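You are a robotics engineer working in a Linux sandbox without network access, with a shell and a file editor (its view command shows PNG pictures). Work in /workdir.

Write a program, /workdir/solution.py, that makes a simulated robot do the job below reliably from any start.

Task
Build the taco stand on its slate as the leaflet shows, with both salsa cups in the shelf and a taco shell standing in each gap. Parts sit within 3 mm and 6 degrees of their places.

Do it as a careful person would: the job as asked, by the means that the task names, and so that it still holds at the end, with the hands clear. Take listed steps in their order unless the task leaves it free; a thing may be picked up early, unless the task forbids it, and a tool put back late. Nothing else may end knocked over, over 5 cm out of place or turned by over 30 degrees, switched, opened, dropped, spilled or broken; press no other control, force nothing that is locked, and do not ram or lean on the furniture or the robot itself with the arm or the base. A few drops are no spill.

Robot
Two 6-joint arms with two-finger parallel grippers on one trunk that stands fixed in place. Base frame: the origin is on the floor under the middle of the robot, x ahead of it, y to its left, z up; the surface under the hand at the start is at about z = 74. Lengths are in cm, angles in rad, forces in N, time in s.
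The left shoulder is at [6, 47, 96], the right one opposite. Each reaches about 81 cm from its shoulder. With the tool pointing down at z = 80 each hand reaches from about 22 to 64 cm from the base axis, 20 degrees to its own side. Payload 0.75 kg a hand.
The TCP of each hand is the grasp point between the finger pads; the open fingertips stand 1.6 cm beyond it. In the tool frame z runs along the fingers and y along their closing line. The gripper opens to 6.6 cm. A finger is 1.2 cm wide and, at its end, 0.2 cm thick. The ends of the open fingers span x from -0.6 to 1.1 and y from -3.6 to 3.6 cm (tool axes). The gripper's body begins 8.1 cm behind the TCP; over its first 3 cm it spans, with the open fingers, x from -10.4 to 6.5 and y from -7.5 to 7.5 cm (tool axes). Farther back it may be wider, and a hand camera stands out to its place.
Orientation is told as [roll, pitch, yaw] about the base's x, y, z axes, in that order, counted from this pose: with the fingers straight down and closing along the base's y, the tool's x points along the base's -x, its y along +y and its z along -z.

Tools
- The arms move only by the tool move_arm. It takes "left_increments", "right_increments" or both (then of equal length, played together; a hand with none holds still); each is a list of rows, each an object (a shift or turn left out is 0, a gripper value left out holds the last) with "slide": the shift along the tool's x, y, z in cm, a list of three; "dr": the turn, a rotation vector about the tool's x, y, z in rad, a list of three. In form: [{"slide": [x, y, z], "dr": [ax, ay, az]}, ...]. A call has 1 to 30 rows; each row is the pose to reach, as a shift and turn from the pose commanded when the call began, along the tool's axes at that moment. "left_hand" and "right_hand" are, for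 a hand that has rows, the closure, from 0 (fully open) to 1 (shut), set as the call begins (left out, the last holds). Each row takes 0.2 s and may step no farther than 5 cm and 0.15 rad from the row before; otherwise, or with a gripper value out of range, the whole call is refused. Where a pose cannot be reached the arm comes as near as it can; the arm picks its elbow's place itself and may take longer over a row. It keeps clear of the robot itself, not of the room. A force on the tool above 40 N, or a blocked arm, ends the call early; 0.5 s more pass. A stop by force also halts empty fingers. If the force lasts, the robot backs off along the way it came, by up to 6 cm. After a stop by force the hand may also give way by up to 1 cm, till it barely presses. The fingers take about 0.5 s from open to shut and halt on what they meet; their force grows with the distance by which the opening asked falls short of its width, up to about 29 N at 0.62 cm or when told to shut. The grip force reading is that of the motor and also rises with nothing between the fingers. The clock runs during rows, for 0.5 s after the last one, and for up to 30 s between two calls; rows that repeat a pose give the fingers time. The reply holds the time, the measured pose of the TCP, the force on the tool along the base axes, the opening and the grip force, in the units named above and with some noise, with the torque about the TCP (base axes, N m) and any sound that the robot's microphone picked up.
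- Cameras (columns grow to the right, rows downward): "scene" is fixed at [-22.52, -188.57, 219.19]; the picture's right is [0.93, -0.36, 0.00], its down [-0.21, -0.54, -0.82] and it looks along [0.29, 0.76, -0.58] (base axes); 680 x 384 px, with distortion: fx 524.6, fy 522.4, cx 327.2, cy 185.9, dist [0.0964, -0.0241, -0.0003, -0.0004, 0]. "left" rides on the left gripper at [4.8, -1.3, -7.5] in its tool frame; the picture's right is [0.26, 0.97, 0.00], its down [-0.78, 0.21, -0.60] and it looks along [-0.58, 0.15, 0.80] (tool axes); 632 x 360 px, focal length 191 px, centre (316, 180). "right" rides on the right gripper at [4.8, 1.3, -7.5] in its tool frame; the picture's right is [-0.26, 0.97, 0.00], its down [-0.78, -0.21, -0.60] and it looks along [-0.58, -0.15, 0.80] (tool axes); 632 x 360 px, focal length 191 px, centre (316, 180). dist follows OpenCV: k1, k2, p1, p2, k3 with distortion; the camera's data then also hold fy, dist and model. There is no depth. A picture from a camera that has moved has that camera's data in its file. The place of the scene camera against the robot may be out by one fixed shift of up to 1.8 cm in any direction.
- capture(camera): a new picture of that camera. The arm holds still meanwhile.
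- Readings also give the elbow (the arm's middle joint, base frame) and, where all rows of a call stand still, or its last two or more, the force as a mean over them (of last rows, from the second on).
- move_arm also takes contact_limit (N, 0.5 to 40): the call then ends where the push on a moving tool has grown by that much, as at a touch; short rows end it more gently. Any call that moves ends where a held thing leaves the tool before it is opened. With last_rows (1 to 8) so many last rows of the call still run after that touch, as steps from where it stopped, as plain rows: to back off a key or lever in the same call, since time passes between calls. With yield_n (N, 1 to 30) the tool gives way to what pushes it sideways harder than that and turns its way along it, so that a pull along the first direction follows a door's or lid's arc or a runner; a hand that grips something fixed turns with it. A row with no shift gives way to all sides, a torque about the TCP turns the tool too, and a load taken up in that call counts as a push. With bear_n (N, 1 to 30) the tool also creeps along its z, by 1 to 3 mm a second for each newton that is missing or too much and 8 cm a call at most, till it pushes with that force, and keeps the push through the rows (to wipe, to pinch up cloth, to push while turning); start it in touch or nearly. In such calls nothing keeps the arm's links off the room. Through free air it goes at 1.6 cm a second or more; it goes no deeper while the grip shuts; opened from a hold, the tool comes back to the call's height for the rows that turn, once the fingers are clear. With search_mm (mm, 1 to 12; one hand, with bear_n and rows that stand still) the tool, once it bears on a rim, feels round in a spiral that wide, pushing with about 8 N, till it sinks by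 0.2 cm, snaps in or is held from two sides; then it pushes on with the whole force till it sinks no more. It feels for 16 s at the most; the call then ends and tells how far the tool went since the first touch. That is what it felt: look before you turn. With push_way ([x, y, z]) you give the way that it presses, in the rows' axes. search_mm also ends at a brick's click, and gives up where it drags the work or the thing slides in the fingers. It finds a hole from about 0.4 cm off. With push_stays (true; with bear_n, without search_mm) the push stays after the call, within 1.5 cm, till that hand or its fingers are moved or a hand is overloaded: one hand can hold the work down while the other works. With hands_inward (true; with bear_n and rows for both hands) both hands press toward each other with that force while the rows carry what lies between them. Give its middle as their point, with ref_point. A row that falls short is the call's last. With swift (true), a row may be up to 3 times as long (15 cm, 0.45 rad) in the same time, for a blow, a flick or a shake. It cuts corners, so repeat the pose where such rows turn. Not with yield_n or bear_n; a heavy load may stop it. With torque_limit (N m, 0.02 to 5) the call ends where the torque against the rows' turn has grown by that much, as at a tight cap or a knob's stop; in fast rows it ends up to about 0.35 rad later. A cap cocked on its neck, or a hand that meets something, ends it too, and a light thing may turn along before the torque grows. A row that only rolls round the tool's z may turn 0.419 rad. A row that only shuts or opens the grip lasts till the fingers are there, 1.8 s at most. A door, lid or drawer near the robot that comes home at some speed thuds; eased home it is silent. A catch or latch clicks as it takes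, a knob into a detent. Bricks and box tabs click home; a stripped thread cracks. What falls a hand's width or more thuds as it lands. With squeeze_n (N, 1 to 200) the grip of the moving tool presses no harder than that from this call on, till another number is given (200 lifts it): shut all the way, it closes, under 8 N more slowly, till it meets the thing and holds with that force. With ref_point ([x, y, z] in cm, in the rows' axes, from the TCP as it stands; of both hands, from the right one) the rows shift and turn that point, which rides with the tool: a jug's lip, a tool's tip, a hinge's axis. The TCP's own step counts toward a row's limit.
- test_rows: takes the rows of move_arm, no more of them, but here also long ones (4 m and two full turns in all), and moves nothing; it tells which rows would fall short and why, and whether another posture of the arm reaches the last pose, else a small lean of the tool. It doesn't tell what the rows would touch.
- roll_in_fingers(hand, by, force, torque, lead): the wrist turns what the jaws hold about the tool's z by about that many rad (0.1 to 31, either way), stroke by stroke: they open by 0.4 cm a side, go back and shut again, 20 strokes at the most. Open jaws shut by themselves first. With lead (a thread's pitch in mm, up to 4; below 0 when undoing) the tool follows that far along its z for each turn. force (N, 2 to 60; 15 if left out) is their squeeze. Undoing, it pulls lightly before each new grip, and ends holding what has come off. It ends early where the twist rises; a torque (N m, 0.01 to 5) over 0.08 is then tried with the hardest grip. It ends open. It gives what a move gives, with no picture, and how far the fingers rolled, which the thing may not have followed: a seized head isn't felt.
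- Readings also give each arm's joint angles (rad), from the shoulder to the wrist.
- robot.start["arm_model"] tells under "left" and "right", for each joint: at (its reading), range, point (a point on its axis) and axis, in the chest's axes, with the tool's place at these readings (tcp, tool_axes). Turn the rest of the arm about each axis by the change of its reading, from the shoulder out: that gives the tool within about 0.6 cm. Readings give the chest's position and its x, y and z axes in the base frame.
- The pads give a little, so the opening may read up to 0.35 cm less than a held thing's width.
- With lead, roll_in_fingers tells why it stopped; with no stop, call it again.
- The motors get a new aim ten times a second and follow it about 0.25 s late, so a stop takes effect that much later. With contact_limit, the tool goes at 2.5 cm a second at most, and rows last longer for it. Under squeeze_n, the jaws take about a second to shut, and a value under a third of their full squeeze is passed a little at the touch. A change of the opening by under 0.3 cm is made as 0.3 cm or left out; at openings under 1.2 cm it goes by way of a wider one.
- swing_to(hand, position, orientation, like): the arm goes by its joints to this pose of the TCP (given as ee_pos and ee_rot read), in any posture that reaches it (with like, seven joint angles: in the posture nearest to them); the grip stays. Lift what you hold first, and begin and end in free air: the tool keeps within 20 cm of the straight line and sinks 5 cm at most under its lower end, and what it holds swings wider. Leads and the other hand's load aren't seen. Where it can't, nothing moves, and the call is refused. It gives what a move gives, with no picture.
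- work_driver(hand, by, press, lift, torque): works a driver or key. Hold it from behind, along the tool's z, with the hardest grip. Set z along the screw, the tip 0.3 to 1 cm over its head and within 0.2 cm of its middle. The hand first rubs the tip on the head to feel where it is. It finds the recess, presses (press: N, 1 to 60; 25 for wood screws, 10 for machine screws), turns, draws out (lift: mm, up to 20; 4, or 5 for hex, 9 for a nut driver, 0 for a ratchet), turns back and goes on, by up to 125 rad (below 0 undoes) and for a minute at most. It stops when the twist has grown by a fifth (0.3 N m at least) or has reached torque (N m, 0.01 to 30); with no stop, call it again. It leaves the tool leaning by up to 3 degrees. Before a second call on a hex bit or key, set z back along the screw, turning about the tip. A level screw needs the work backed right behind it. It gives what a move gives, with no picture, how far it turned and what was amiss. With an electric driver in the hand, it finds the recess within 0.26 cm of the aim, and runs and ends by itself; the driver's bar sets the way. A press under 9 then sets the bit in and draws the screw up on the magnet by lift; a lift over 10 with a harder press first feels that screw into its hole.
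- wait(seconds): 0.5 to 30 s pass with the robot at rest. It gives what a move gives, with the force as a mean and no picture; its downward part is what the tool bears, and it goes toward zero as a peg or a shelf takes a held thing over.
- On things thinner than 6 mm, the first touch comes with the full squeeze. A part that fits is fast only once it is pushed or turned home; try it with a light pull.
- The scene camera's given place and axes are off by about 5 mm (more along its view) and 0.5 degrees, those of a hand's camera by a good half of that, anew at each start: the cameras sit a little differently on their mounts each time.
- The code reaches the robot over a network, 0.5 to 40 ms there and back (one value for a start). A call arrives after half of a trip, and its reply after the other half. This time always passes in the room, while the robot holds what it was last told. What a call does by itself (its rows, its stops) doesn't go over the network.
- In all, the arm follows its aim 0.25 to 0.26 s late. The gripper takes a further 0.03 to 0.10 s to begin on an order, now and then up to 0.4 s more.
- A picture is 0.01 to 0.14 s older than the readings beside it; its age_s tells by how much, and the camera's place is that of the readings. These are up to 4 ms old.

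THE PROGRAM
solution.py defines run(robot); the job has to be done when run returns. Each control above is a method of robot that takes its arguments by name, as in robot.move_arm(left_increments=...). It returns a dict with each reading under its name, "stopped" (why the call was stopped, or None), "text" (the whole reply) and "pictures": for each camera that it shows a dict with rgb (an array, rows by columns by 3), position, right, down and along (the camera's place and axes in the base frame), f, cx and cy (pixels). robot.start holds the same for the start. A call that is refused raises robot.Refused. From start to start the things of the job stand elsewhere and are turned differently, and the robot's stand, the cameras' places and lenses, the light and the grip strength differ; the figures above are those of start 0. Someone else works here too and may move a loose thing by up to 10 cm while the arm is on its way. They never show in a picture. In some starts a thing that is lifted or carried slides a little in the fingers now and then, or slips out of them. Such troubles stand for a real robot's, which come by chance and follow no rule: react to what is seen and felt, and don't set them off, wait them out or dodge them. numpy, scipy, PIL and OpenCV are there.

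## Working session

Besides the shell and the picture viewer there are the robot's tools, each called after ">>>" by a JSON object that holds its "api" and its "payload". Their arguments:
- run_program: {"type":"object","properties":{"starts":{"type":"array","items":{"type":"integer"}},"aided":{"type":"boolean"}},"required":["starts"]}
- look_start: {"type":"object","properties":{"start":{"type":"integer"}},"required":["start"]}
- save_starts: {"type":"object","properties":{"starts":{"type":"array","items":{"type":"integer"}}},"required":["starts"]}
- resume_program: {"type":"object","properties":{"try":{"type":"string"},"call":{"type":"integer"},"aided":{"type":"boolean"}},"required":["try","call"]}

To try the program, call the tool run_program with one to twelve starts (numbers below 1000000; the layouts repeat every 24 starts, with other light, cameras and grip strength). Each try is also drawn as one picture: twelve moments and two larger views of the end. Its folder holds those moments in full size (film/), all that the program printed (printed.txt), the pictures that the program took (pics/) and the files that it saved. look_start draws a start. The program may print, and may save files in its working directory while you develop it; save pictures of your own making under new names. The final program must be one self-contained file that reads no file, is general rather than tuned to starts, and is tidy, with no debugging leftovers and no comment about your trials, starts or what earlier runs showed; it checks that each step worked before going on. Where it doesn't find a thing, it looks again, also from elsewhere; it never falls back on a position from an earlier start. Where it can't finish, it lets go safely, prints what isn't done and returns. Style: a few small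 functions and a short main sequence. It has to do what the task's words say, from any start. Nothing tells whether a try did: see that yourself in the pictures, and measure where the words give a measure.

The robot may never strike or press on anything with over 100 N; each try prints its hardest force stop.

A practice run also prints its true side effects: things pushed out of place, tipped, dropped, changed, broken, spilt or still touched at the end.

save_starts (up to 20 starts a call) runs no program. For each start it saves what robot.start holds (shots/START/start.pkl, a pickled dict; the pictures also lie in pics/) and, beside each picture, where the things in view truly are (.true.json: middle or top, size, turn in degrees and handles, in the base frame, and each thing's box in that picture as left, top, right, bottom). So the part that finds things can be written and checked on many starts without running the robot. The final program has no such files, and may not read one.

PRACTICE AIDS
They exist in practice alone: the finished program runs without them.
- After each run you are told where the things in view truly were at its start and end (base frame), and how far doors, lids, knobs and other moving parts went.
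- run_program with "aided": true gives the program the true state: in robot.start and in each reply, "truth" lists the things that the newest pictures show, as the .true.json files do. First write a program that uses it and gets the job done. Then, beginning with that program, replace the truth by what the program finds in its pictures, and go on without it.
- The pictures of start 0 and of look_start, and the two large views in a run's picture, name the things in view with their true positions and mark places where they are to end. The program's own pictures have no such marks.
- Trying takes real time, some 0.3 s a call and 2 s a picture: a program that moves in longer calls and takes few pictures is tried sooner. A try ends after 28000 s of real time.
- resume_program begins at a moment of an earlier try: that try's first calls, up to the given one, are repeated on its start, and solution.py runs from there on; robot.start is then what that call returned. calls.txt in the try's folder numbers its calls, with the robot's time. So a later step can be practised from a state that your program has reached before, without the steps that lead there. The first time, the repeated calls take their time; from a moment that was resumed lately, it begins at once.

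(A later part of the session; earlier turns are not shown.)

```bash
cd /workdir && cat src/d_*.py src/e_*.py
```

```text
# ---------------------------------------------------------------- matching models to a picture

Edges = namedtuple("Edges", "points pixels normals contrast")
Match = namedtuple("Match", "twist information quality count")
TO_PAINT = np.array([[0, 1, 0], [1, -1, 0], [0, -1, 1.0]])
CHROMA_WEIGHT = np.array([1, 2.5, 2.5])
MODEL_DOUBT = spread(0.015, 0.015, 0.015, 0.08, 0.08, 0.08)
GROUP_DOUBT = spread(0.15, 0.15, 0.15, 1, 1, 1)
GOOD_MATCH = defaultdict(lambda: 0.42, cup=0.3, rail=0.3, slate=0.47)


def project(camera, points):
    local = apply(inverse(camera), points)
    return CENTRE + FOCAL * local[..., :2] / local[..., 2:].clip(0.5)


def rays_through(camera, pixels):
    return unit(np.c_[(pixels - CENTRE) / FOCAL, np.ones(len(pixels))] @ camera[:3, :3].T)


def in_picture(pixels, border=3):
    return np.all((pixels > border) & (pixels < PICTURE - 1 - border), -1)


def cast(bodies, origin, rays):
    """The distance to the first of the bodies along each ray, and the paint seen there."""
    nearest, paint = np.full(len(rays), np.inf), np.zeros((len(rays), 3))
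    for shape, T in bodies:
        towards = apply(T, shape.middle) - origin
        near = np.flatnonzero(towards @ towards - (rays @ towards) ** 2 < shape.radius ** 2)
        for solid in shape.solids if len(near) else []:
            index, distance, upward = solid.hit(T, origin, rays[near])
            closer = distance < nearest[near[index]]
            index = near[index[closer]]
            top, side = solid.paint[:2]
            nearest[index], paint[index] = distance[closer], solid.paint[1:]
            paint[index, 0] += (top - side) * upward[closer].clip(0)
    return nearest, paint


def robot_distance(hulls, origin, rays):
    return np.min([hull.entry(T, origin, rays, margin) for hull, T, margin in hulls], 0)


def outline_points(shape, T, origin, most):
    """Evenly spread points on those edges of a body that may show, with the edges' directions."""
    ends, faces = apply(T, shape.edges[:, :2]), shape.edges[:, 2:] @ T[:3, :3].T
    facing = np.sum((origin - ends[:, :1]) * faces, 2) > 0
    ends = ends[facing.any(1) & ((np.sum(faces[:, 0] * faces[:, 1], 1) < 0.9) | ~facing.all(1))]
    sizes = np.r_[0, np.cumsum(FOCAL * norm(unit(ends[:, 1] - origin) - unit(ends[:, 0] - origin)))]
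    place = np.interp(np.arange(1, sizes[-1], max(2.5, sizes[-1] / most)), sizes, np.arange(len(sizes)))
    ends = ends[place.astype(int)]
    return ends[:, 0] + (place % 1)[:, None] * (ends[:, 1] - ends[:, 0]), unit(ends[:, 1] - ends[:, 0])


def visible_edges(camera, targets, bodies, hulls):
    """Where the camera should see edges of the targets, and the change of paint across them."""
    origin = camera[:3, 3]
    points, ways = map(np.concatenate, zip(*(outline_points(*body, origin, 900 / len(targets) ** 0.5) for body in targets)))
    pixels = project(camera, points)
    keep = in_picture(pixels) & ((points - origin) @ camera[:3, 2] > 1)
    points, ways, pixels = points[keep], ways[keep], pixels[keep]
    rays = unit(points - origin)
    keep = np.minimum(cast(bodies, origin, rays)[0], robot_distance(hulls, origin, rays)) > norm(points - origin) - 0.05
    points, ways, pixels = points[keep], ways[keep], pixels[keep]
    normals = unit(project(camera, points + 0.01 * ways) - pixels)[:, ::-1] * [1, -1]
    sides = [cast(bodies, origin, rays_through(camera, pixels + way * 0.8 * normals))[1] for way in (1, -1)]
    contrast = (sides[0] - sides[1]) * CHROMA_WEIGHT
    return Edges(*(values[norm(contrast) > 0.15] for values in (points, pixels, normals, contrast)))


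def edge_jacobian(camera, frame, edges):
    """How far each edge moves along its normal, in pixels, with a twist of the frame."""
    local = apply(inverse(camera), edges.points)
    slope = np.c_[edges.normals, -np.sum(edges.normals * local[:, :2], 1) / local[:, 2]] * FOCAL / local[:, 2:]
    slope = slope @ camera[:3, :3].T @ frame[:3, :3]
    return np.c_[slope, np.cross(apply(inverse(frame), edges.points), slope)]


def edge_response(rgb, edges, reach, window):
    """Across each edge in half pixels: the strength of the expected change of paint, and a score from 0 to 1."""
    line = edges.pixels[:, None] + edges.normals[:, None] * np.arange(-reach - 1, reach + 1.1, 0.5)[:, None]
    beside = edges.normals[:, None, ::-1] * [1, -1]
    colour = sum(cv2.remap(rgb, (line + k * beside).astype(np.float32), None, cv2.INTER_LINEAR,
                           borderMode=cv2.BORDER_REPLICATE) for k in (-1, 0, 1)) / 3
    change = (colour[:, 4:] - colour[:, :-4]) / (cv2.blur(colour, (window, 1))[:, 2:-2] + 6) @ TO_PAINT.T * CHROMA_WEIGHT
    strength = np.sum(change * unit(edges.contrast)[:, None], 2).clip(0)
    agreement = strength ** 2 / (np.sum(change ** 2, 2) + 1e-4)
    return strength, strength / (strength + 0.08 + 0.05 * norm(edges.contrast)[:, None]) * agreement


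def coarse_step(rgb, edges, J, twist, doubt, leeway, blur):
    """Searches widely for the twist that brings most edges onto matching ones in the picture."""
    reach = int(min(4 * blur + 2, 45))
    score = cv2.GaussianBlur(edge_response(rgb, edges, reach, 13)[1], (0, 1), blur / 2 + 0.6)
    random, mean, strictness = np.random.default_rng(0), np.zeros(6), np.linalg.inv(doubt)
    for _ in range(6):
        steps = mean + random.standard_normal((700, 6)) @ np.linalg.cholesky(leeway).T
        columns = np.clip(np.rint(2 * (steps @ J.T + reach)).astype(int), 0, 4 * reach)
        unlikely = np.sum((twist + steps) @ strictness * (twist + steps), 1)
        best = steps[np.argsort(0.002 * unlikely - score[np.arange(len(J)), columns].mean(1))[:50]]
        mean, leeway = best.mean(0), 1.3 * np.cov(best.T) + 0.02 * leeway
    return mean


def fine_step(rgb, edges, J, twist, doubt):
    """Least squares onto the nearest matching edges."""
    strength, score = edge_response(rgb, edges, 4, 41)
    before, here, after = strength[:, :-2], strength[:, 1:-1], strength[:, 2:]
    places = np.arange(-3.5, 3.6, 0.5) + 0.25 * ((before - after) / (before - 2 * here + after - 1e-9)).clip(-1, 1)
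    peaks = score[:, 1:-1] * ((here >= before) & (here > after))
    step, strictness, rows = np.zeros(6), np.linalg.inv(doubt), np.arange(len(J))
    for width in (2.0, 1.5, 1.0, 1.0, 1.0):
        weights = peaks * np.exp(-0.5 * ((places - (J @ step)[:, None]) / width) ** 2)
        weight, place = weights.max(1), places[rows, weights.argmax(1)]
        information = J.T @ (J * weight[:, None])
        step = np.linalg.solve(information + strictness, J.T @ (weight * place) - strictness @ twist)
    return step, information, np.average(weight, weights=norm(edges.contrast).clip(0, 1) ** 2)


def match_edges(rgb, camera, frame, doubt, edges_after):
    """Finds the twist of a frame that fits the picture; edges_after(motion) gives the edges that ride with it."""
    twist, leeway, found = np.zeros(6), doubt, None
    for _ in range(7):
        moved = frame @ from_twist(twist)
        edges = edges_after(moved @ inverse(frame))
        if len(edges.points) < 15:
            return None
        edges = Edges(*(values[::len(edges.points) // 300 + 1] for values in edges))
        J = edge_jacobian(camera, moved, edges)
        blur = np.sqrt(np.mean(np.sum(J @ leeway * J, 1)))
        if blur > 1.3 and not found:
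            step = coarse_step(rgb, edges, J, twist, doubt, leeway, blur)
            leeway = np.linalg.inv(np.linalg.inv(leeway) + J.T @ J / len(J) * 40 / blur ** 2)
            twist = to_twist(from_twist(twist) @ from_twist(step))
            continue
        step, information, quality = fine_step(rgb, edges, J, twist, doubt)
        twist = to_twist(from_twist(twist) @ from_twist(step))
        found = Match(twist, information, quality, len(J))
        if np.std(J @ step) < 0.4:
            break
    return found


class View:
    """A picture of a hand camera, with the readings of both arms at its time."""

    def __init__(self, hand, picture):
        self.hand, self.world, self.rgb = hand, hand.world, picture["rgb"].astype(np.float32)
        hand.assume(solve_joints(hand.side, camera_reading(picture) @ inverse(MOUNTS[hand.side])), hand.opening)
        self.readings = [(h, h.joints, h.opening) for h in self.world.hands]
        self.matches = {}
        self.recall()

    def recall(self):
        for hand, joints, opening in self.readings:
            hand.assume(joints, opening)
        self.settle()
        return self

    def settle(self):
        self.camera = self.hand.camera.pose()
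        self.hulls = [(hull, T, 0.12) for hull, T in self.hand.hulls()[:4]] + [
            (hull, T, 0.4) for hand in self.world.hands if hand is not self.hand for hull, T in hand.hulls()]

    def match(self, frame, targets, others, doubt):
        def edges_after(motion):
            moved = [(shape, motion @ T) for shape, T in targets]
            return visible_edges(self.camera, moved, moved + others, self.hulls)
        return match_edges(self.rgb, self.camera, frame, doubt, edges_after)

    def refine(self, things, model_doubt):
        """Matches things that move with the first of them, and takes a good match into the world."""
        G, doubt = self.world.relation(things[0], self.hand.camera)
        others = [thing.body() for thing in self.world.without(*things)]
        found = self.match(things[0].pose(), [thing.body() for thing in things], others, doubt + model_doubt)
        if found and found.quality > GOOD_MATCH[things[-1].kind]:
            self.world.absorb(G, doubt + model_doubt, found.twist, found.information)
            self.settle()
        return found

    def study(self, things=None):
        """Goes through the things in view, the surest and largest first."""
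        def rank(thing):
            doubt = self.world.relation(thing, self.hand.camera)[1]
            seen = in_picture(project(self.camera, thing.points()[::20])).mean()
            return -seen * thing.shape.radius / np.sqrt(np.trace(doubt[:3, :3]) + 25 * np.trace(doubt[3:, 3:]))
        for thing in sorted(things or [thing for thing in self.world.things if thing.kind != "leaflet"], key=rank):
            riders = self.world.riders(thing)
            if riders and np.trace(self.world.relation(thing, self.hand.camera)[1]) > 0.2:
                self.refine([thing] + riders, GROUP_DOUBT)
            self.matches[thing] = self.refine([thing], MODEL_DOUBT)
        return self

    def shows(self, thing):
        found = self.matches.get(thing)
        return bool(found and found.quality > GOOD_MATCH[thing.kind])

    def find_fingers(self):
        """Finds how the camera sits on its mount, from the outline of the fingers."""
        tool = self.hand.tool.pose()

        def edges_after(motion):
            parts = []
            for frame in finger_frames(self.hand.opening):
                corners = apply(motion @ tool @ frame, FINGER[0].corners)
                pixels = project(self.camera, corners)
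                ring = ConvexHull(pixels).vertices
                for a, b in zip(ring, np.roll(ring, -1)):
                    tip, root = sorted((a, b))
                    if tip < 4 and norm(pixels[a] - pixels[b]) > 8:
                        points = corners[tip] + np.linspace(0.1, 0.7, 20 if root >= 4 else 6)[:, None] * (corners[root] - corners[tip])
                        outward = unit(pixels[b] - pixels[a])[::-1] * [1, -1]
                        parts.append((points, project(self.camera, points), np.tile(outward, (len(points), 1)),
                                      np.tile([1.0, 0, 0], (len(points), 1))))
            return Edges(*map(np.concatenate, zip(*parts)))
        G, doubt = self.world.relation(self.hand.tool, self.hand.camera)
        found = match_edges(self.rgb, self.camera, tool, doubt + MODEL_DOUBT, edges_after)
        if found and found.quality > 0.5:
            self.world.absorb(G, doubt + MODEL_DOUBT, found.twist, found.information)
            self.settle()
        return found


# ---------------------------------------------------------------- moving an arm

JOINT_DOUBT = np.diag(np.square(np.array([1.2, 1.2, 1.2, 2.0, 1.5, 2.0]) * DEG))
BASE_DOUBT = spread(0.3, 0.3, 0.3, 0.3, 0.3, 0.2)
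POSTURE_DOUBT = spread(0.12, 0.12, 0.1, 0.3, 0.3, 0.3)
MOUNT_DOUBT = spread(0.3, 0.3, 0.3, 0.3, 0.3, 0.3)
PLAY_DOUBT = spread(0.02, 0.02, 0.02, 0.05, 0.05, 0.05)
COMFORT = np.array([0.3, 0.3, 0.65, 0.4, 0.35, 0.4])


class Room:
    """What a hand has to keep clear of."""

    def __init__(self, things, hulls=()):
        self.hulls = [(DECK, EYE), *hulls]
        self.clouds = [apply(T, hull.points) for hull, T in self.hulls] + [thing.points() for thing in things]
        self.low, self.high = (np.array([end(cloud, 0) for cloud in self.clouds]) for end in (np.min, np.max))

    def clearance(self, hulls, least=2.5):
        for hull, T in hulls:
            corners = apply(T, hull.corners)
            least = min(least, corners[:, 2].min() - TABLE_Z)
            reach = max(least, 0)
            for k in np.flatnonzero(np.all((self.low < corners.max(0) + reach) & (self.high > corners.min(0) - reach), 1)):
                least = min(least, hull.distance(apply(inverse(T), self.clouds[k])).min())
                if k < len(self.hulls):
                    least = min(least, self.hulls[k][0].distance(apply(inverse(self.hulls[k][1]), corners)).min())
        return least


class Hand:
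    """One arm. It is steered joint by joint, with a lead that makes up for friction and sag."""

    def __init__(self, robot, world, side):
        self.robot, self.world, self.side, self.load, self.grasp = robot, world, side, None, None
        base = Frame(world, None, shift(*SHOULDERS[side]), BASE_DOUBT)
        floor = Frame(world, base, shift(*-SHOULDERS[side]), np.zeros((6, 6)))
        self.linkage = Linkage(world, floor, side, JOINT_DOUBT)
        self.tool = Frame(world, self.linkage, EYE, POSTURE_DOUBT)
        self.camera = Frame(world, self.tool, MOUNTS[side], MOUNT_DOUBT)
        self.home = shift(33, 0.8 * SHOULDERS[side][1], 102) @ turn("y", -0.3) @ TOOL_DOWN
        self.read(robot.start)
        self.command, self.bias = self.joints.copy(), np.zeros(6)
        self.command[1] = np.pi - self.command[2] - self.command[4]
        world.hands.append(self)

    @property
    def joints(self):
        return self.linkage.reading

    @property
    def other(self):
        return next(hand for hand in self.world.hands if hand is not self)

    def read(self, reply):
        self.assume(solve_joints(self.side, tool_reading(reply, self.side)), reply[self.side + "_gripper_width"])
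        self.reply = reply
        self.force = np.array(reply[self.side + "_wrist_force"])  # dev

    def assume(self, joints, opening):
        """Takes on new readings. What was learnt about the last posture fades with the way moved."""
        self.tool.fade(np.exp(-norm(joints - self.joints) / 0.5), POSTURE_DOUBT)
        self.linkage.reading, self.opening = joints, opening

    def solve(self, tool):
        nominal = inverse(self.linkage.parent.pose()) @ tool @ inverse(self.tool.local)
        return solve_joints(self.side, nominal) - self.linkage.offsets

    def tool_at(self, joints):
        return self.linkage.links(joints)[-1] @ self.tool.local

    def strain(self, tool, slack=0.08):
        """Grows as a pose comes near the ends of the joints' ranges, and is infinite without that much slack."""
        joints = self.solve(tool)
        room = np.minimum(joints - JOINT_LOW, JOINT_HIGH - joints)
        return np.where(room.min(-1) > slack, 2 * np.sum((1 - room / COMFORT).clip(0) ** 2, -1), np.inf)

    def within_reach(self, tool):
        """The pose, drawn in toward the shoulder if need be."""
        inward = unit((SHOULDERS[self.side] - tool[:3, 3]) * [1, 1, 0])
        while self.solve(tool)[2] < JOINT_LOW[2] + 0.05:
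            tool = shift(*0.3 * inward) @ tool
        return tool

    def hulls(self, joints=None, opening=None):
        links = self.linkage.links(joints)
        opening = self.opening if opening is None else opening
        return gripper_hulls(links[-1] @ self.tool.local, opening) + [(FOREARM_HULL, links[2])]

    def bulk(self, joints=None):
        """The hulls of the arm and of what it holds."""
        return self.hulls(joints) + ([(self.load.shape.hull, self.tool_at(joints) @ self.load.local)] if self.load else [])

    def spans(self, grasp):
        """Whether the shut jaws stand as far apart as this grasp needs."""
        slack = 0.3 + 0.04 * grasp.width
        return max(grasp.width - slack - 0.15, 0.06) < self.opening < grasp.width + slack

    def send(self, commands, **options):
        """Plays joint commands as rows, thirty to a call."""
        for first in range(0, len(commands), 30):
            origin = inverse(link_frames(self.side, self.command)[-1])
            twists = [to_twist(origin @ link_frames(self.side, c)[-1]) for c in commands[first:first + 30]]
            rows = [{"slide": t[:3].tolist(), "dr": t[3:].tolist()} for t in twists]
            try:
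                reply = self.robot.move_arm(**{self.side + "_increments": rows}, **options)
            except self.robot.Refused as refusal:
                raise Trouble(f"a move of the {self.side} arm was refused: {refusal}")
            self.command = commands[first:first + 30][-1]
            for hand in self.world.hands:
                hand.read(reply)
            if reply["stopped"] or norm(self.command - self.joints) > 0.25:
                self.command = self.led(self.joints, 0)
                raise Trouble(f"the {self.side} arm was stopped: {reply['stopped']}")

    def led(self, joints, ways):
        """The command that brings the joints there, coming from these directions."""
        sag, friction = joint_lags(self.side, joints)
        return joints + self.bias + sag + ways * friction

    def rows_between(self, start, end, step):
        ends = [link_frames(self.side, joints)[-1] for joints in np.linspace(start, end, 5)]
        twists = np.array([to_twist(inverse(a) @ b) for a, b in zip(ends, ends[1:])])
        count = 4.2 * max(norm(twists[:, :3]).max() / step, norm(twists[:, 3:]).max() / min(0.14, 0.1 * step))
        return list(np.linspace(start, end, int(count) + 2)[1:])

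    def follow(self, path, step, free=True):
        """Goes through joint waypoints in rows of at most `step` cm. In free air it ends at ease, so as not to creep."""
        ways, last, commands = np.zeros(6), self.joints, [self.command]
        for joints in path:
            moving = abs(joints - last) > 0.04 * DEG
            ways, start, last = np.where(moving, np.sign(joints - last), ways), last, np.where(moving, joints, last)
            rows = self.rows_between(self.led(start, ways), self.led(last, ways), step)
            commands += self.rows_between(commands[-1], rows[0], 4.5) + rows[1:]
        if step > 0.5 and len(rows) > 1:
            commands[-1:] = [rows[-2] + share * (rows[-1] - rows[-2]) for share in (0.6, 0.9, 1)]
        self.send(commands[1:] + ([commands[-1]] * 2 + [self.led(last, 0)] if free else []))
        if free:
            self.bias += 0.25 * np.clip(last - self.joints, -0.5 * DEG, 0.5 * DEG) * abs(ways)

    def glide(self, poses, step=1.0, free=True):
        """Moves the tool in straight lines."""
        path, start = [], self.tool.pose()
        for goal in poses:
            count = int(distance_between(start, goal) / 2) + 1
            path += [self.solve(blend(start, goal, (k + 1) / count)) for k in range(count)]
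            start = goal
        if np.any((np.array(path) < JOINT_LOW - 0.08) | (np.array(path) > JOINT_HIGH + 0.06)):
            raise Trouble(f"the {self.side} arm cannot reach there")
        self.follow(path, step, free)

    def nudged(self, joints, points, offset):
        """Joints that shift these points by a small offset without the shoulder's lift, which sticks the most."""
        motions = self.linkage.motions()[:, [0, 2, 3, 4, 5]]
        J = np.concatenate([adjoint(shift(*-point))[:3] @ motions for point in points])
        return joints + np.insert(np.linalg.solve(J.T @ J + 2 * np.eye(5), J.T @ np.tile(offset, len(points))), 1, 0)

    def settle(self, goal, tolerance, step=1.0):
        for _ in range(4):
            self.glide([goal], step)
            if distance_between(self.tool.pose(), goal) + 6 * angle_between(self.tool.pose(), goal) < tolerance:
                return

    def ease(self):
        self.send(self.rows_between(self.command, self.led(self.joints, 0), 2))

    def grip(self, opening, squeeze=200):
        self.send([self.command] * (6 if opening == 0 else 1), squeeze_n=squeeze,
                  **{self.side + "_hand": float(np.clip(1 - opening / FULL_OPENING, 0, 1))})

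    def room(self):
        return Room(self.world.without(self.load, self.other.load), self.other.bulk())

    def passable(self, room, route):
        """Whether the arm keeps its distance along a route. Near its ends less will do."""
        path = [route[0]] + [row for a, b in zip(route, route[1:]) for row in self.rows_between(a, b, 2.0)]
        first, last = (0.75 * room.clearance(self.bulk(joints)) - 0.1 for joints in (path[0], path[-1]))
        order = sorted(range(len(path)), key=lambda k: (k % 4, k))
        return all(room.clearance(self.bulk(path[k])) > min(1.8, first + 0.3 * k, last + 0.3 * (len(path) - 1 - k)) for k in order)

    def routes(self, goal):
        start, end = self.tool.pose(), self.solve(goal)
        yield [end]
        for height in (4, 9, 15):
            over = [self.solve(self.within_reach(shift(z=height) @ pose)) for pose in (start, goal)]
            yield from ([over[0], end], [over[1], end], [*over, end], [over[0], self.solve(self.home), over[1], end])
        random = np.random.default_rng(0)
        for _ in range(60):
            yield [(self.joints + end) / 2 + random.normal([0, -0.3, 0.2, 0, 0, 0], 0.35), end]

    def travel(self, goal):
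        """Takes the tool to a far goal by a way that is free."""
        if distance_between(self.tool.pose(), goal) < 1.5 and angle_between(self.tool.pose(), goal) < 0.05:
            return
        room = self.room()
        for route in self.routes(goal):
            if np.all((np.array(route) > JOINT_LOW) & (np.array(route) < JOINT_HIGH)) and self.passable(room, [self.joints] + route):
                return self.follow(route, 2.5 if self.load else 3.5)
        raise Trouble(f"the {self.side} arm has no free way")

    def photograph(self):
        return View(self, self.robot.capture(camera=self.side)["pictures"][self.side])

    def aimed(self, eye, target, roll=0.0):
        """The tool pose in which the camera at `eye` sees the target clear of the fingers."""
        ahead = unit(np.subtract(target, eye))
        level = unit(np.array([ahead[0] + 0.5, ahead[1], 0]))
        right = unit(np.cross(level + [0, 0, 1], ahead))
        camera = pose_of(np.c_[right, np.cross(ahead, right), ahead], eye) @ turn("z", roll) @ turn("x", -30 * DEG)
        return camera @ inverse(self.camera.local)
```

```bash
cd /workdir && cat src/f_*.py src/g_*.py
```

```text
# ---------------------------------------------------------------- finding things on the table

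CELL = 0.5
GRID = np.stack(np.meshgrid(np.arange(18, 86, CELL), np.arange(-70, 52, CELL)), -1)
PATCHES = np.mgrid[2:PICTURE[1]:4, 2:PICTURE[0]:4][::-1].reshape(2, -1).T
CHROMAS = {"table": (0, 0), "grey": (-0.06, 0.14), "wood": (0.2, -0.27), "green": (-0.5, -0.38),
           "red": (0.8, 0.06), "yellow": (0.23, -0.62)}
COLOURS = defaultdict(lambda: "wood", slate="grey", leaflet="grey", divider="green", shelf="red", shell="yellow", cup="hollow")
SEARCH_DOUBT = spread(0.7, 0.7, 0.1, 0.5, 0.5, 5)
STANDING_DOUBT = spread(0.7, 0.7, 0.02, 0.05, 0.05, 4)
FALLEN_DOUBT = spread(0.5, 0.5, 0.5, 6, 6, 6)


def patchwork(values):
    return values.reshape(PICTURE[1] // 4, -1).repeat(4, 0).repeat(4, 1).astype(np.float32)


def colour_maps(view):
    """For each colour, where the picture shows it (1), does not (0), or shows the robot (nan)."""
    origin, rays = view.camera[:3, 3], rays_through(view.camera, PATCHES)
    free = np.isinf(robot_distance([(hull, T, margin + 0.2) for hull, T, margin in view.hulls], origin, rays))
    ground = origin + rays * (origin[2] - TABLE_Z) / (-rays[:, 2:]).clip(0.01)
    on_table = free & np.all(abs(ground[:, :2] - [44, -8]) < [23, 56], 1)
    paint = np.log(cv2.blur(view.rgb, (2, 2)) + 4) @ TO_PAINT.T
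    paint -= np.median(paint[PATCHES[on_table, 1], PATCHES[on_table, 0]], 0) if on_table.any() else 0
    nearest = np.argmin([norm(paint[..., 1:] - chroma) for chroma in CHROMAS.values()], 0)
    maps = {colour: nearest == k for k, colour in enumerate(CHROMAS)}
    maps["dark"] = (cv2.morphologyEx(paint[..., 0], cv2.MORPH_BLACKHAT, np.ones((41, 41))) / 0.35).clip(0, 1)
    maps["hollow"] = maps["dark"] * (paint[..., 2] / 0.04).clip(0, 1)
    maps["wood"] = maps["wood"] * patchwork(ground[:, 1] > -68)
    return {colour: np.where(patchwork(free), found, np.nan).astype(np.float32) for colour, found in maps.items()}


class Evidence:
    """Where in space the views show a colour that no known thing accounts for."""

    def __init__(self, survey, colour):
        things, self.pictures = survey.world.things, []
        self.known = cKDTree(np.concatenate([np.zeros((1, 3))] + [thing.points() for thing in things]))
        self.berth = 1.8 if colour == "hollow" else 0.35
        for view, maps in zip(survey.views, survey.maps):
            alike, others = (cast([thing.body() for thing in things if (COLOURS[thing.kind] == colour) == same],
                                  view.camera[:3, 3], rays_through(view.camera, PATCHES))[0] for same in (True, False))
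            covered = cv2.dilate(patchwork(np.isfinite(alike)), np.ones((7, 7)))
            self.pictures.append((view.camera, np.dstack([np.where(covered, np.nan, maps[colour]), patchwork(others.clip(0, 999))])))

    def share(self, points):
        """For a table of points, the share of the views that show the colour there."""
        total, count = 0, 0.3
        for camera, picture in self.pictures:
            seen = cv2.remap(picture, project(camera, points).astype(np.float32), None, cv2.INTER_NEAREST)
            counts = np.isfinite(seen[..., 0]) & (seen[..., 1] > norm(points - camera[:3, 3]) - 1)
            total, count = total + np.where(counts, seen[..., 0], 0), count + counts
        return total / count

    def layer(self, height):
        points = np.dstack([GRID, np.full(GRID.shape[:2], TABLE_Z + height)])
        return self.share(points) * np.isinf(self.known.query(points, distance_upper_bound=self.berth)[0])

    def standing(self, points, heights):
        """Places, best first, where these points show the colour and their surroundings do not."""
        yaws, size = np.arange(0, 360, 6) * DEG, int(norm(points[:, :2]).max() / CELL) + 6
        scores = np.zeros((len(yaws), *GRID.shape[:2]))
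        for height in heights:
            layer = self.layer(height)
            for score, yaw in zip(scores, yaws):
                cells = np.rint(apply(turn("z", yaw), points[abs(points[:, 2] - height) < 0.45]) / CELL).astype(int) + size
                inside = np.zeros((2 * size + 1, 2 * size + 1))
                inside[cells[:, 1], cells[:, 0]] = 1
                near, far = (cv2.dilate(inside, cv2.getStructuringElement(cv2.MORPH_ELLIPSE, (k, k))) for k in (3, 9))
                score += cv2.filter2D(layer, -1, inside / inside.sum() - (far - near) / (far - near).sum(),
                                      borderType=cv2.BORDER_CONSTANT) / len(heights)
        while scores.max() > 0.1:
            k, row, column = np.unravel_index(scores.argmax(), scores.shape)
            yield shift(*GRID[row, column], TABLE_Z) @ turn("z", yaws[k])
            scores[:, norm(GRID - GRID[row, column]) < 2.5] = 0

    def tumbled(self, shape):
        """Poses in which a part may have come to lie, from the largest heaps of its colour on."""
        field = np.dstack([self.layer(height) for height in np.arange(0.25, 12, CELL)])
        heaps, random = cv2.GaussianBlur(np.sum(field ** 4, 2), (0, 0), 4), np.random.default_rng(0)
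        while heaps.max() > 0.3:
            spot = GRID[np.unravel_index(heaps.argmax(), heaps.shape)]
            heaps[norm(GRID - spot) < 0.7 * shape.radius] = 0
            for _ in range(3):
                pose = swarm_into(field, shape, spot, random)
                for flip in (EYE, turn("x", np.pi), turn("y", np.pi), turn("z", np.pi)):
                    yield pose @ flip @ shift(*-shape.middle)


def swarm_into(field, shape, spot, random):
    """Draws a swarm of poses of a part's middle, near a spot, as low as may be into the cells that show its colour."""
    points, corner = (shape.points - shape.middle)[::len(shape.points) // 120], np.r_[GRID[0, 0], TABLE_Z + 0.25]
    turns = Rotation.from_quat(random.standard_normal((1500, 4))).as_matrix()
    places = np.r_[spot, TABLE_Z + 2] + random.normal(0, 1.5, (1500, 3))
    for scale in 0.8 ** np.arange(14):
        offsets = points @ turns.transpose(0, 2, 1)
        places[:, 2] = np.maximum(places[:, 2], TABLE_Z - offsets[..., 2].min(1))
        cells = np.rint((places[:, None] + offsets - corner) / CELL).astype(int).clip(0, np.array(field.shape)[[1, 0, 2]] - 1)
        scores = field[cells[..., 1], cells[..., 0], cells[..., 2]].mean(1) - 0.01 * places[:, 2]
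        best = np.argsort(-scores)[:100].repeat(15)
        found = pose_of(turns[best[0]], places[best[0]])
        turns = Rotation.from_rotvec(random.normal(0, 1.5 * scale / shape.radius, (1500, 3))).as_matrix() @ turns[best]
        places = places[best] + random.normal(0, 0.8 * scale, (1500, 3))
    return found


class Survey:
    """Several views, in which things are sought by colour and then confirmed by their edges."""

    def __init__(self, views):
        self.views, self.world = views, views[0].world
        self.maps = [colour_maps(view.recall()) for view in views]

    def confirm(self, pose, members, doubt):
        """Fits the members (shape and place within the pose) in the three views that show most of them."""
        others = [thing.body() for thing in self.world.things]

        def shown(view):
            bodies = [(shape, pose @ local) for shape, local in members]
            edges = visible_edges(view.camera, bodies, bodies + others, view.hulls)
            return len(edges.points) / norm(view.camera[:3, 3] - pose[:3, 3])
        fits = []
        for view in sorted(self.views, key=shown)[:-4:-1]:
            found = view.match(pose, [(shape, pose @ local) for shape, local in members], others, doubt)
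            if found:
                fits.append((found.quality, found.count, pose @ from_twist(found.twist)))
        if not fits:
            return 0, pose
        return np.average([fit[0] for fit in fits], weights=[fit[1] for fit in fits]), max(fits, key=lambda fit: fit[0] * fit[1])[2]

    def best(self, kind, guesses, members, doubt, batch):
        """The best fitting pose among the guesses, which are tried batch by batch, or None."""
        fits = [(0, None)]
        for count, guess in enumerate(guesses, 1):
            quality, pose = self.confirm(guess, members, doubt)
            middle = apply(pose @ members[0][1], SHAPES[kind].middle)
            if all(norm(middle - thing.middle()) > 2.5 for thing in self.world.all(kind)):
                fits.append((quality / GOOD_MATCH[kind], pose))
            if count % batch == 0 and max(fit[0] for fit in fits) > 1.25:
                break
        quality, pose = max(fits, key=lambda fit: fit[0])
        note('seek', kind, len(fits) - 1, '%.2f' % quality, pose is not None and pose[:3, 3])  # dev
        return pose if quality > 1.05 else None

    def seek_standing(self, kind, places=(EYE,), support=None, doubt=SEARCH_DOUBT):
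        """Where parts of this kind stand on the table, at these places on a support."""
        members = [(SHAPES[kind], place) for place in places] + ([(SHAPES[support], EYE)] if support else [])
        points = np.concatenate([apply(place, SHAPES[kind].points) for place in places])
        top = points[:, 2].max()
        heights = [top - 0.1] if kind in ("slate", "shelf", "cup") else [0.45 * top, 0.8 * top]
        guesses = (pose @ turn("z", way) for pose in islice(Evidence(self, COLOURS[kind]).standing(points, heights), 12)
                   for way in ((0, np.pi) if kind == "rail" else (0,)))
        pose = self.best(kind, guesses, members, doubt, 2)
        return pose if pose is None else shift(*pose[:2, 3], TABLE_Z) @ turn("z", np.arctan2(pose[1, 0], pose[0, 0]))

    def seek_fallen(self, kind):
        shape = SHAPES[kind]
        middle = shift(*shape.middle)
        guesses = (pose @ middle for pose in islice(Evidence(self, COLOURS[kind]).tumbled(shape), 36))
        pose = self.best(kind, guesses, [(shape, inverse(middle))], FALLEN_DOUBT, 12)
        if pose is None:
            return None
        return pose @ turn("x", np.pi * (kind == "shelf" and pose[2, 2] < 0)) @ inverse(middle)

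    def study(self):
        for view in self.views:
            view.recall().study()
        for view in self.views:
            view.recall()

    def shows(self, thing):
        """False where the views that should show most of the thing do not."""
        matches = [view.matches[thing] for view in self.views if view.matches.get(thing)]
        largest = sorted(matches, key=lambda match: -match.count)[:3]
        note('shows', thing.kind, [(round(float(m.quality), 2), m.count) for m in largest]) if largest and np.mean([m.quality for m in largest]) < 1.1 * GOOD_MATCH[thing.kind] else 0  # dev
        return not largest or largest[0].count < 40 or np.mean([match.quality for match in largest]) > 0.85 * GOOD_MATCH[thing.kind]


def find_slate(survey):
    """Finds the slate, at first or after it was moved with all that stands on it."""
    world = survey.world
    stand = [world.slate] + world.riders(world.slate) if world.slate else []
    if any(survey.shows(thing) for thing in stand):
        return
    world.things = world.without(*stand)
    pose = survey.seek_standing("slate", doubt=spread(2, 2, 1, 2, 2, 6))
    world.things += stand
    if pose is None:
        raise Trouble("the slate is not to be seen")
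    world.slate = world.slate or Thing(world, "slate", None, pose, STANDING_DOUBT)
    world.slate.reset(None, pose @ turn("z", np.pi * (pose[1, 0] > 0)), 6 * STANDING_DOUBT)
    survey.study()


def find_leaflet(survey):
    """The leaflet is only an obstacle. It is told by its two rows of four pictures, with blank paper round them."""
    columns, rows = 10.4 * np.arange(-1.5, 2), (5.9, 18.7)
    printed = [(u + du, v, 0) for u, v, du in product(columns, rows, (-2, 0, 2))]
    blank = [(u + du, v + dv, 0) for u, v, (du, dv) in product(columns, rows, ((0, -4.3), (0, 4.3), (5.2, 0), (-5.2, 0)))]
    evidence, slate, sheet = Evidence(survey, "dark"), survey.world.slate.pose(), SHAPES["leaflet"].solids[0].frame
    origins = np.c_[GRID[::2, ::2].reshape(-1, 2), np.full(GRID[::2, ::2, 0].size, TABLE_Z)]
    origins = origins[np.all(abs(apply(inverse(slate), origins)[:, :2] - [0, 21]) < [30, 13], 1)]
    yaws = np.arange(-120, -59, 4) * DEG
    scores = np.array([np.subtract(*(evidence.share(origins[:, None] + apply(turn("z", yaw) @ sheet, np.array(points))).mean(1)
                                     for points in (printed, blank))) for yaw in yaws])
    k, index = np.unravel_index(scores.argmax(), scores.shape)
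    Thing(survey.world, "leaflet", None, shift(*origins[index]) @ turn("z", yaws[k]), np.zeros((6, 6)))


def missing(world):
    return [kind for kind in COUNTS if len(world.all(kind)) < COUNTS[kind]]


def find_parts(survey):
    """Adds the parts that the world lacks: in their racks, standing on the table, or fallen."""
    world = survey.world
    for rack, (kind, places) in STOCK.items():
        if not world.all(kind) and (pose := survey.seek_standing(kind, places, rack)) is not None:
            support = Thing(world, rack, None, pose, STANDING_DOUBT)
            for place in places:
                Thing(world, kind, support, place, spread(0.1, 0.05, 0.02, 1, 0.2, 0.3))
            survey.study()
    for kind in ("shell", "cup"):
        while kind in missing(world) and (pose := survey.seek_standing(kind)) is not None:
            Thing(world, kind, None, pose, STANDING_DOUBT)
    for kind in COUNTS:
        while kind in missing(world) and (pose := survey.seek_fallen(kind)) is not None:
            Thing(world, kind, None, pose, FALLEN_DOUBT / 2)
    survey.study()


# ---------------------------------------------------------------- choosing how to hold and to watch

Grasp = namedtuple("Grasp", "pose width cost tipping", defaults=[0, 0])
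Hold = namedtuple("Hold", "cost hand grasp pose part")
SQUEEZE = defaultdict(lambda: 200, cup=12)
HAND_OVER_COST = 2.5
TILTS = np.array([0, 15, 30, 42, 52, 62]) * DEG


def pinch(x, z, tilt, flip):
    """The tool with its fingertips at x, z, closing along y and leaning toward x."""
    return shift(x, 0, z) @ turn("y", tilt) @ turn("z", flip) @ TOOL_DOWN @ shift(*-FINGER_TIP)


def astride(x, z, slant, depth, tilt, flip):
    """The tool over either face of a lying part, closing on its edges along z, slanted toward x."""
    return [shift(x, 0, z) @ turn("y", slant) @ turn("x", face * 90 * DEG) @ pinch(0, 0.5 * abs(np.sin(tilt)) - depth, tilt, flip)
            for face in (1, -1)]


def rail_grasps(tilt, flip):
    for x in (-10.6, -6, -1.4, 0.9, 3.2, 7.6):
        yield Grasp(pinch(x - 0.8 * np.tan(tilt), 1.35 + 0.3 * abs(np.sin(tilt)), tilt, flip), 0.8, 0.02 * x * x)
    for x in (-6, -1.4, 3.2):
        yield from (Grasp(pose, RAIL_TOP, 1 + 0.02 * x * x) for pose in astride(x, RAIL_TOP / 2, 0, 0.3, tilt, flip))


def divider_grasps(tilt, flip):
    for x in (0, -2.2, 2.2):
        tips = x + 1.6 * np.sin(tilt)
        yield Grasp(pinch(tips, 2.9 + 1.2 * np.cos(tilt), tilt, flip), 0.6, 0.1 * abs(x) + 3 * (abs(tips) > 2.5))
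    for way in (1, -1):
        yield from (Grasp(pose, 5.8, 1 + 2 * abs(tilt)) for pose in astride(2.96 * way, 2.8, 0.27 * way, 0.22, tilt, flip))


def shelf_grasps(tilt, flip):
    for x, z in product((0, -2.2, 2.2, -3.8, 3.8, -5.5, 5.5), (-0.6, 0.1)):
        yield Grasp(pinch(x + (z - 0.2) * np.tan(tilt), z + 0.45 * abs(np.sin(tilt)), tilt, flip), 5.6, 0.02 * x * x + (z > 0))


def cup_grasps(tilt, flip):
    sin, cos = np.sin(tilt), np.cos(tilt)
    for heading in turn("z", np.arange(0, 360, 20) * DEG) if tilt >= 0 else []:
        yield Grasp(heading @ pinch(-0.9 * sin, 4.85 - cos + 0.2 * sin, tilt, flip), 4.15)
        yield Grasp(heading @ shift(z=2) @ pinch(-0.9 * np.sin(1.4 + 1.5 * tilt), -0.9 * np.cos(1.4 + 1.5 * tilt), 1.4 + 1.5 * tilt, flip), 3.75, 1)


def shell_grasps(tilt, flip):
    for heading in (EYE, turn("z", np.pi)):
        wall = heading @ shift(y=0.09 - SHELL_FOOT) @ turn("x", SHELL_LEAN)
        for (x, z), tipping in product(((0, 4.75), (-1.8, 4.5), (1.8, 4.5), (-3, 3.6), (3, 3.6)), (0, 0.2, 0.38, -0.25)):
            yield Grasp(wall @ pinch(x, z, tilt, flip), 0.18, 0.15 * abs(x) + 12 * abs(tipping), tipping)
        for way in (1, -1):
            yield Grasp(wall @ astride(1.9 * way, 2.9, 0.12 * way, 1.0, tilt, flip)[0], 5.9, 1)
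    yield Grasp(turn("x", np.pi) @ pinch(0, -0.9, tilt, flip), 2.0, 1)


def all_grasps(kind, grasps_at):
    """The ways to hold a part, as tool poses in its frame."""
    return [grasp._replace(cost=grasp.cost + 0.6 * tilt ** 2) for tilt, flip in product(np.union1d(TILTS, -TILTS), (0, np.pi))
            for grasp in grasps_at(tilt, flip)
            if min(hull.distance(apply(inverse(grasp.pose), SHAPES[kind].points)).min() for hull in PALM) > 0.5]


GRASPS = {kind: all_grasps(kind, grasps_at) for kind, grasps_at in zip(
    COUNTS, (rail_grasps, divider_grasps, shelf_grasps, cup_grasps, shell_grasps))}


def gap_for(grasp, extra=1.4):
    return min(max(grasp.width + extra, 1.25), FULL_OPENING)


def approach_of(pose, grasp):
    """The tool just before it shuts. A shell out of reach is met aslant and tips into line in the jaws."""
    if not grasp.tipping:
        return pose @ grasp.pose
    pivot = shift(*FINGER_TIP) @ shift(z=-0.7)
    along = grasp.pose[:3, :3].T @ np.cross(grasp.pose[:3, 3] * [0, 1, 0], [0, 0, -1])
    return pose @ grasp.pose @ pivot @ from_twist([0, 0, 0, *(unit(along) * grasp.tipping)]) @ inverse(pivot)


def backed(tool, distance):
    """Drawn back between the jaws' planes, half upward and half along the fingers."""
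    return tool @ shift(*distance / 2 * (tool[2, :3] * [1, 0, 1] - [0, 0, 1]))


def crowding(room, hand, tool, opening):
    hulls = hand.hulls(hand.solve(tool), opening)
    tips = room.clearance(hulls[0:4:2], 0.8)
    rest = room.clearance(hulls[1:4:2] + hulls[4:], 2.0) if tips > 0.04 else 0
    return 2 * (0.8 - tips) + 10 * max(0.2 - tips, 0) + 0.6 * (2.0 - rest) if rest > 0.6 else np.inf


def holds_of(part, poses, grasps, room, extra, hands):
    """The hands' ways to hold the part in one of these poses."""
    holds = []
    for hand, pose in product(hands, poses):
        tools = np.array([approach_of(pose, grasp) for grasp in grasps])
        for grasp, tool, strain in zip(grasps, tools, hand.strain(tools)):
            if strain < np.inf and hand.strain(np.array([backed(tool, 4), shift(z=3) @ tool]), 0.02).sum() < np.inf:
                cost = grasp.cost + strain + crowding(room, hand, tool, gap_for(grasp, extra))
                if cost < np.inf and crowding(room, hand, backed(tool, 3), gap_for(grasp, extra)) < np.inf:
                    holds.append(Hold(cost, hand, grasp, pose, part))
    return holds


def same_places(kind, seat):
    turns = {"rail": [0], "cup": np.arange(0, 360, 40) * DEG}.get(kind, [0, np.pi])
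    return [seat @ turn("z", angle) for angle in turns]


MEETINGS = np.array([shift(x, y, z) @ turn("z", yaw) @ turn("x", roll) @ turn("y", pitch) for x, y, z, yaw, roll, pitch in product(
    (34, 42), (-7, 0, 7), (84, 89, 95), np.arange(-50, 51, 25) * DEG, (-0.35, 0, 0.35), np.arange(0, 360, 20) * DEG)])


def meeting_place(holds):
    """The part's pose in mid-air at which it passes best between these two holds, or None."""
    part, far_up = holds[0].part, shift(60, 0, 150)
    first, second = (gripper_hulls(far_up @ hold.grasp.pose, gap_for(hold.grasp)) for hold in holds)
    if Room([], first).clearance(second) < 1.2:
        return None
    left, right = (hold.grasp.pose for hold in sorted(holds, key=lambda hold: hold.hand.side))
    across = unit(right[:3, 2] - left[:3, 2])
    up = unit(np.cross(across, np.cross(left[:3, 2] + right[:3, 2] + 0.01 * left[:3, 0], across)))
    poses = MEETINGS @ inverse(pose_of(np.c_[np.cross(across, up), across, up], (left[:3, 3] + right[:3, 3]) / 2))
    costs = 0.03 * (poses[:, 2, 3] + abs(poses[:, 1, 3])) + sum(
        hold.hand.strain(poses @ hold.grasp.pose @ shift(z=z), 0.12) / 2 for hold in holds for z in (0, -7))
    things = Room(part.world.without(part))
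    for pose in poses[np.argsort(costs)[:min(40, np.isfinite(costs).sum())]]:
        first, second = (hold.hand.hulls(hold.hand.solve(pose @ hold.grasp.pose), gap_for(hold.grasp)) for hold in holds)
        if things.clearance([(part.shape.hull, pose)] + first + second, 3) > 2.5 and Room([], first).clearance(second) > 1.1:
            return pose
    return None


def choose_route(picks, places, patience=600):
    """The best holds for taking and for setting, each with the place where it takes over from the other hand."""
    picks, places = ({(hold.hand.side, *hold.grasp.pose.ravel()): hold for hold in sorted(holds, key=lambda hold: -hold.cost)}
                     for holds in (picks, places))
    direct = min(((pick.cost + places[key].cost, pick, places[key]) for key, pick in picks.items() if key in places),
                 key=lambda route: route[0], default=(np.inf,))
    pairs = [(pick.cost + place.cost + HAND_OVER_COST, pick, place) for pick, place in product(picks.values(), places.values())
             if pick.hand is not place.hand and pick.grasp.pose[:3, 2] @ place.grasp.pose[:3, 2] < 0.35]
    for cost, pick, place in sorted(pairs, key=lambda pair: pair[0])[:patience]:
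        if cost < direct[0] and (meeting := meeting_place([pick, place])) is not None:
            return [(pick, None), (place, meeting)]
    return [(hold, None) for hold in direct[1:]]


def detour(picks, places, grasps):
    """A route on which the other hand holds the part for a while, so that the first can take it another way."""
    holds = [Hold(grasp.cost, hand, grasp, None, picks[0].part) for hand in picks[0].part.world.hands for grasp in grasps]
    for hold in sorted(holds, key=lambda hold: hold.cost)[::len(holds) // 250 + 1]:
        if (there := choose_route(picks, [hold], 12)) and (back := choose_route([hold._replace(part=there[0][0].part)], places, 12)):
            return there + back[1:]
    return []


def plan(parts, seat, shuffle):
    """Chooses one of the parts and the holds that take it to the seat. Shuffling the costs gives a fresh choice."""
    world, kind = parts[0].world, parts[0].kind
    straight = [grasp for grasp in GRASPS[kind] if not grasp.tipping]
    held = [Hold(0, hand, Grasp(inverse(hand.load.local), hand.grasp.width), None, hand.load) for hand in world.hands if hand.load]
    places = shuffle(holds_of(parts[0], same_places(kind, seat), straight + [hold.grasp for hold in held],
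                              Room(world.without(*parts)), 0.9, world.hands))
    for grasps in (straight, GRASPS[kind]):
        picks = held or shuffle([hold for part in parts for hold in holds_of(
            part, [part.pose()], grasps, Room(world.without(part)), 1.4, world.hands)])
        if route := choose_route(picks, places):
            return route
    if picks and places and (route := detour(picks, places, straight)):
        return route
    raise Trouble(f"no way to hold the {kind} reaches its place")


def watching_pose(hand, part, seat, stand, tools):
    """Where this hand's camera tells most about the part above its seat, clear of the other hand at these poses."""
    worker, target = hand.other, apply(seat, np.array([0, 0, 1.5]))
    hulls = [worker.hulls(worker.solve(worker.within_reach(tool)), gap_for(worker.grasp)) for tool in tools]
    held = (part.shape, tools[0] @ part.local)
    room = Room(hand.world.without(part), sum(hulls, [(part.shape.hull, held[1])]))
    bodies, prior = [thing.body() for thing in stand], np.linalg.inv(spread(0.3, 0.15, 0.3, 2, 2, 1))
    corners = np.array([adjoint(shift(*-corner))[:3] for corner in part.shape.corners * [1, 1, 0]])
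    best, least = None, np.inf
    for distance, rise, heading in product((19, 25, 33), np.array([28, 42, 58]) * DEG, np.arange(70, 291, 20) * DEG):
        tool = hand.aimed(target + distance * np.array([np.cos(rise) * np.cos(heading), np.cos(rise) * np.sin(heading), np.sin(rise)]), target)
        if hand.strain(tool) == np.inf or room.clearance(hand.hulls(hand.solve(tool), FULL_OPENING), 3) < 2.5:
            continue
        camera, doubt = tool @ hand.camera.local, 0
        hiding = [(hull, T, 0.3) for hull, T in gripper_hulls(tool, FULL_OPENING)[:4] + hulls[0]]
        for targets in ([held], bodies[:1] if part.kind == "rail" else bodies):
            J = edge_jacobian(camera, seat, visible_edges(camera, targets, bodies + [held], hiding))
            doubt = doubt + np.linalg.inv(0.3 * J.T @ J + 0.01 * prior)
        doubt = np.linalg.inv(np.linalg.inv(doubt) + prior)
        cost = np.sqrt(np.einsum("kij,jl,kil", corners, doubt, corners)) * (1 + 0.1 * hand.strain(tool))
        if cost < least:
            best, least = tool, cost
    return best
```

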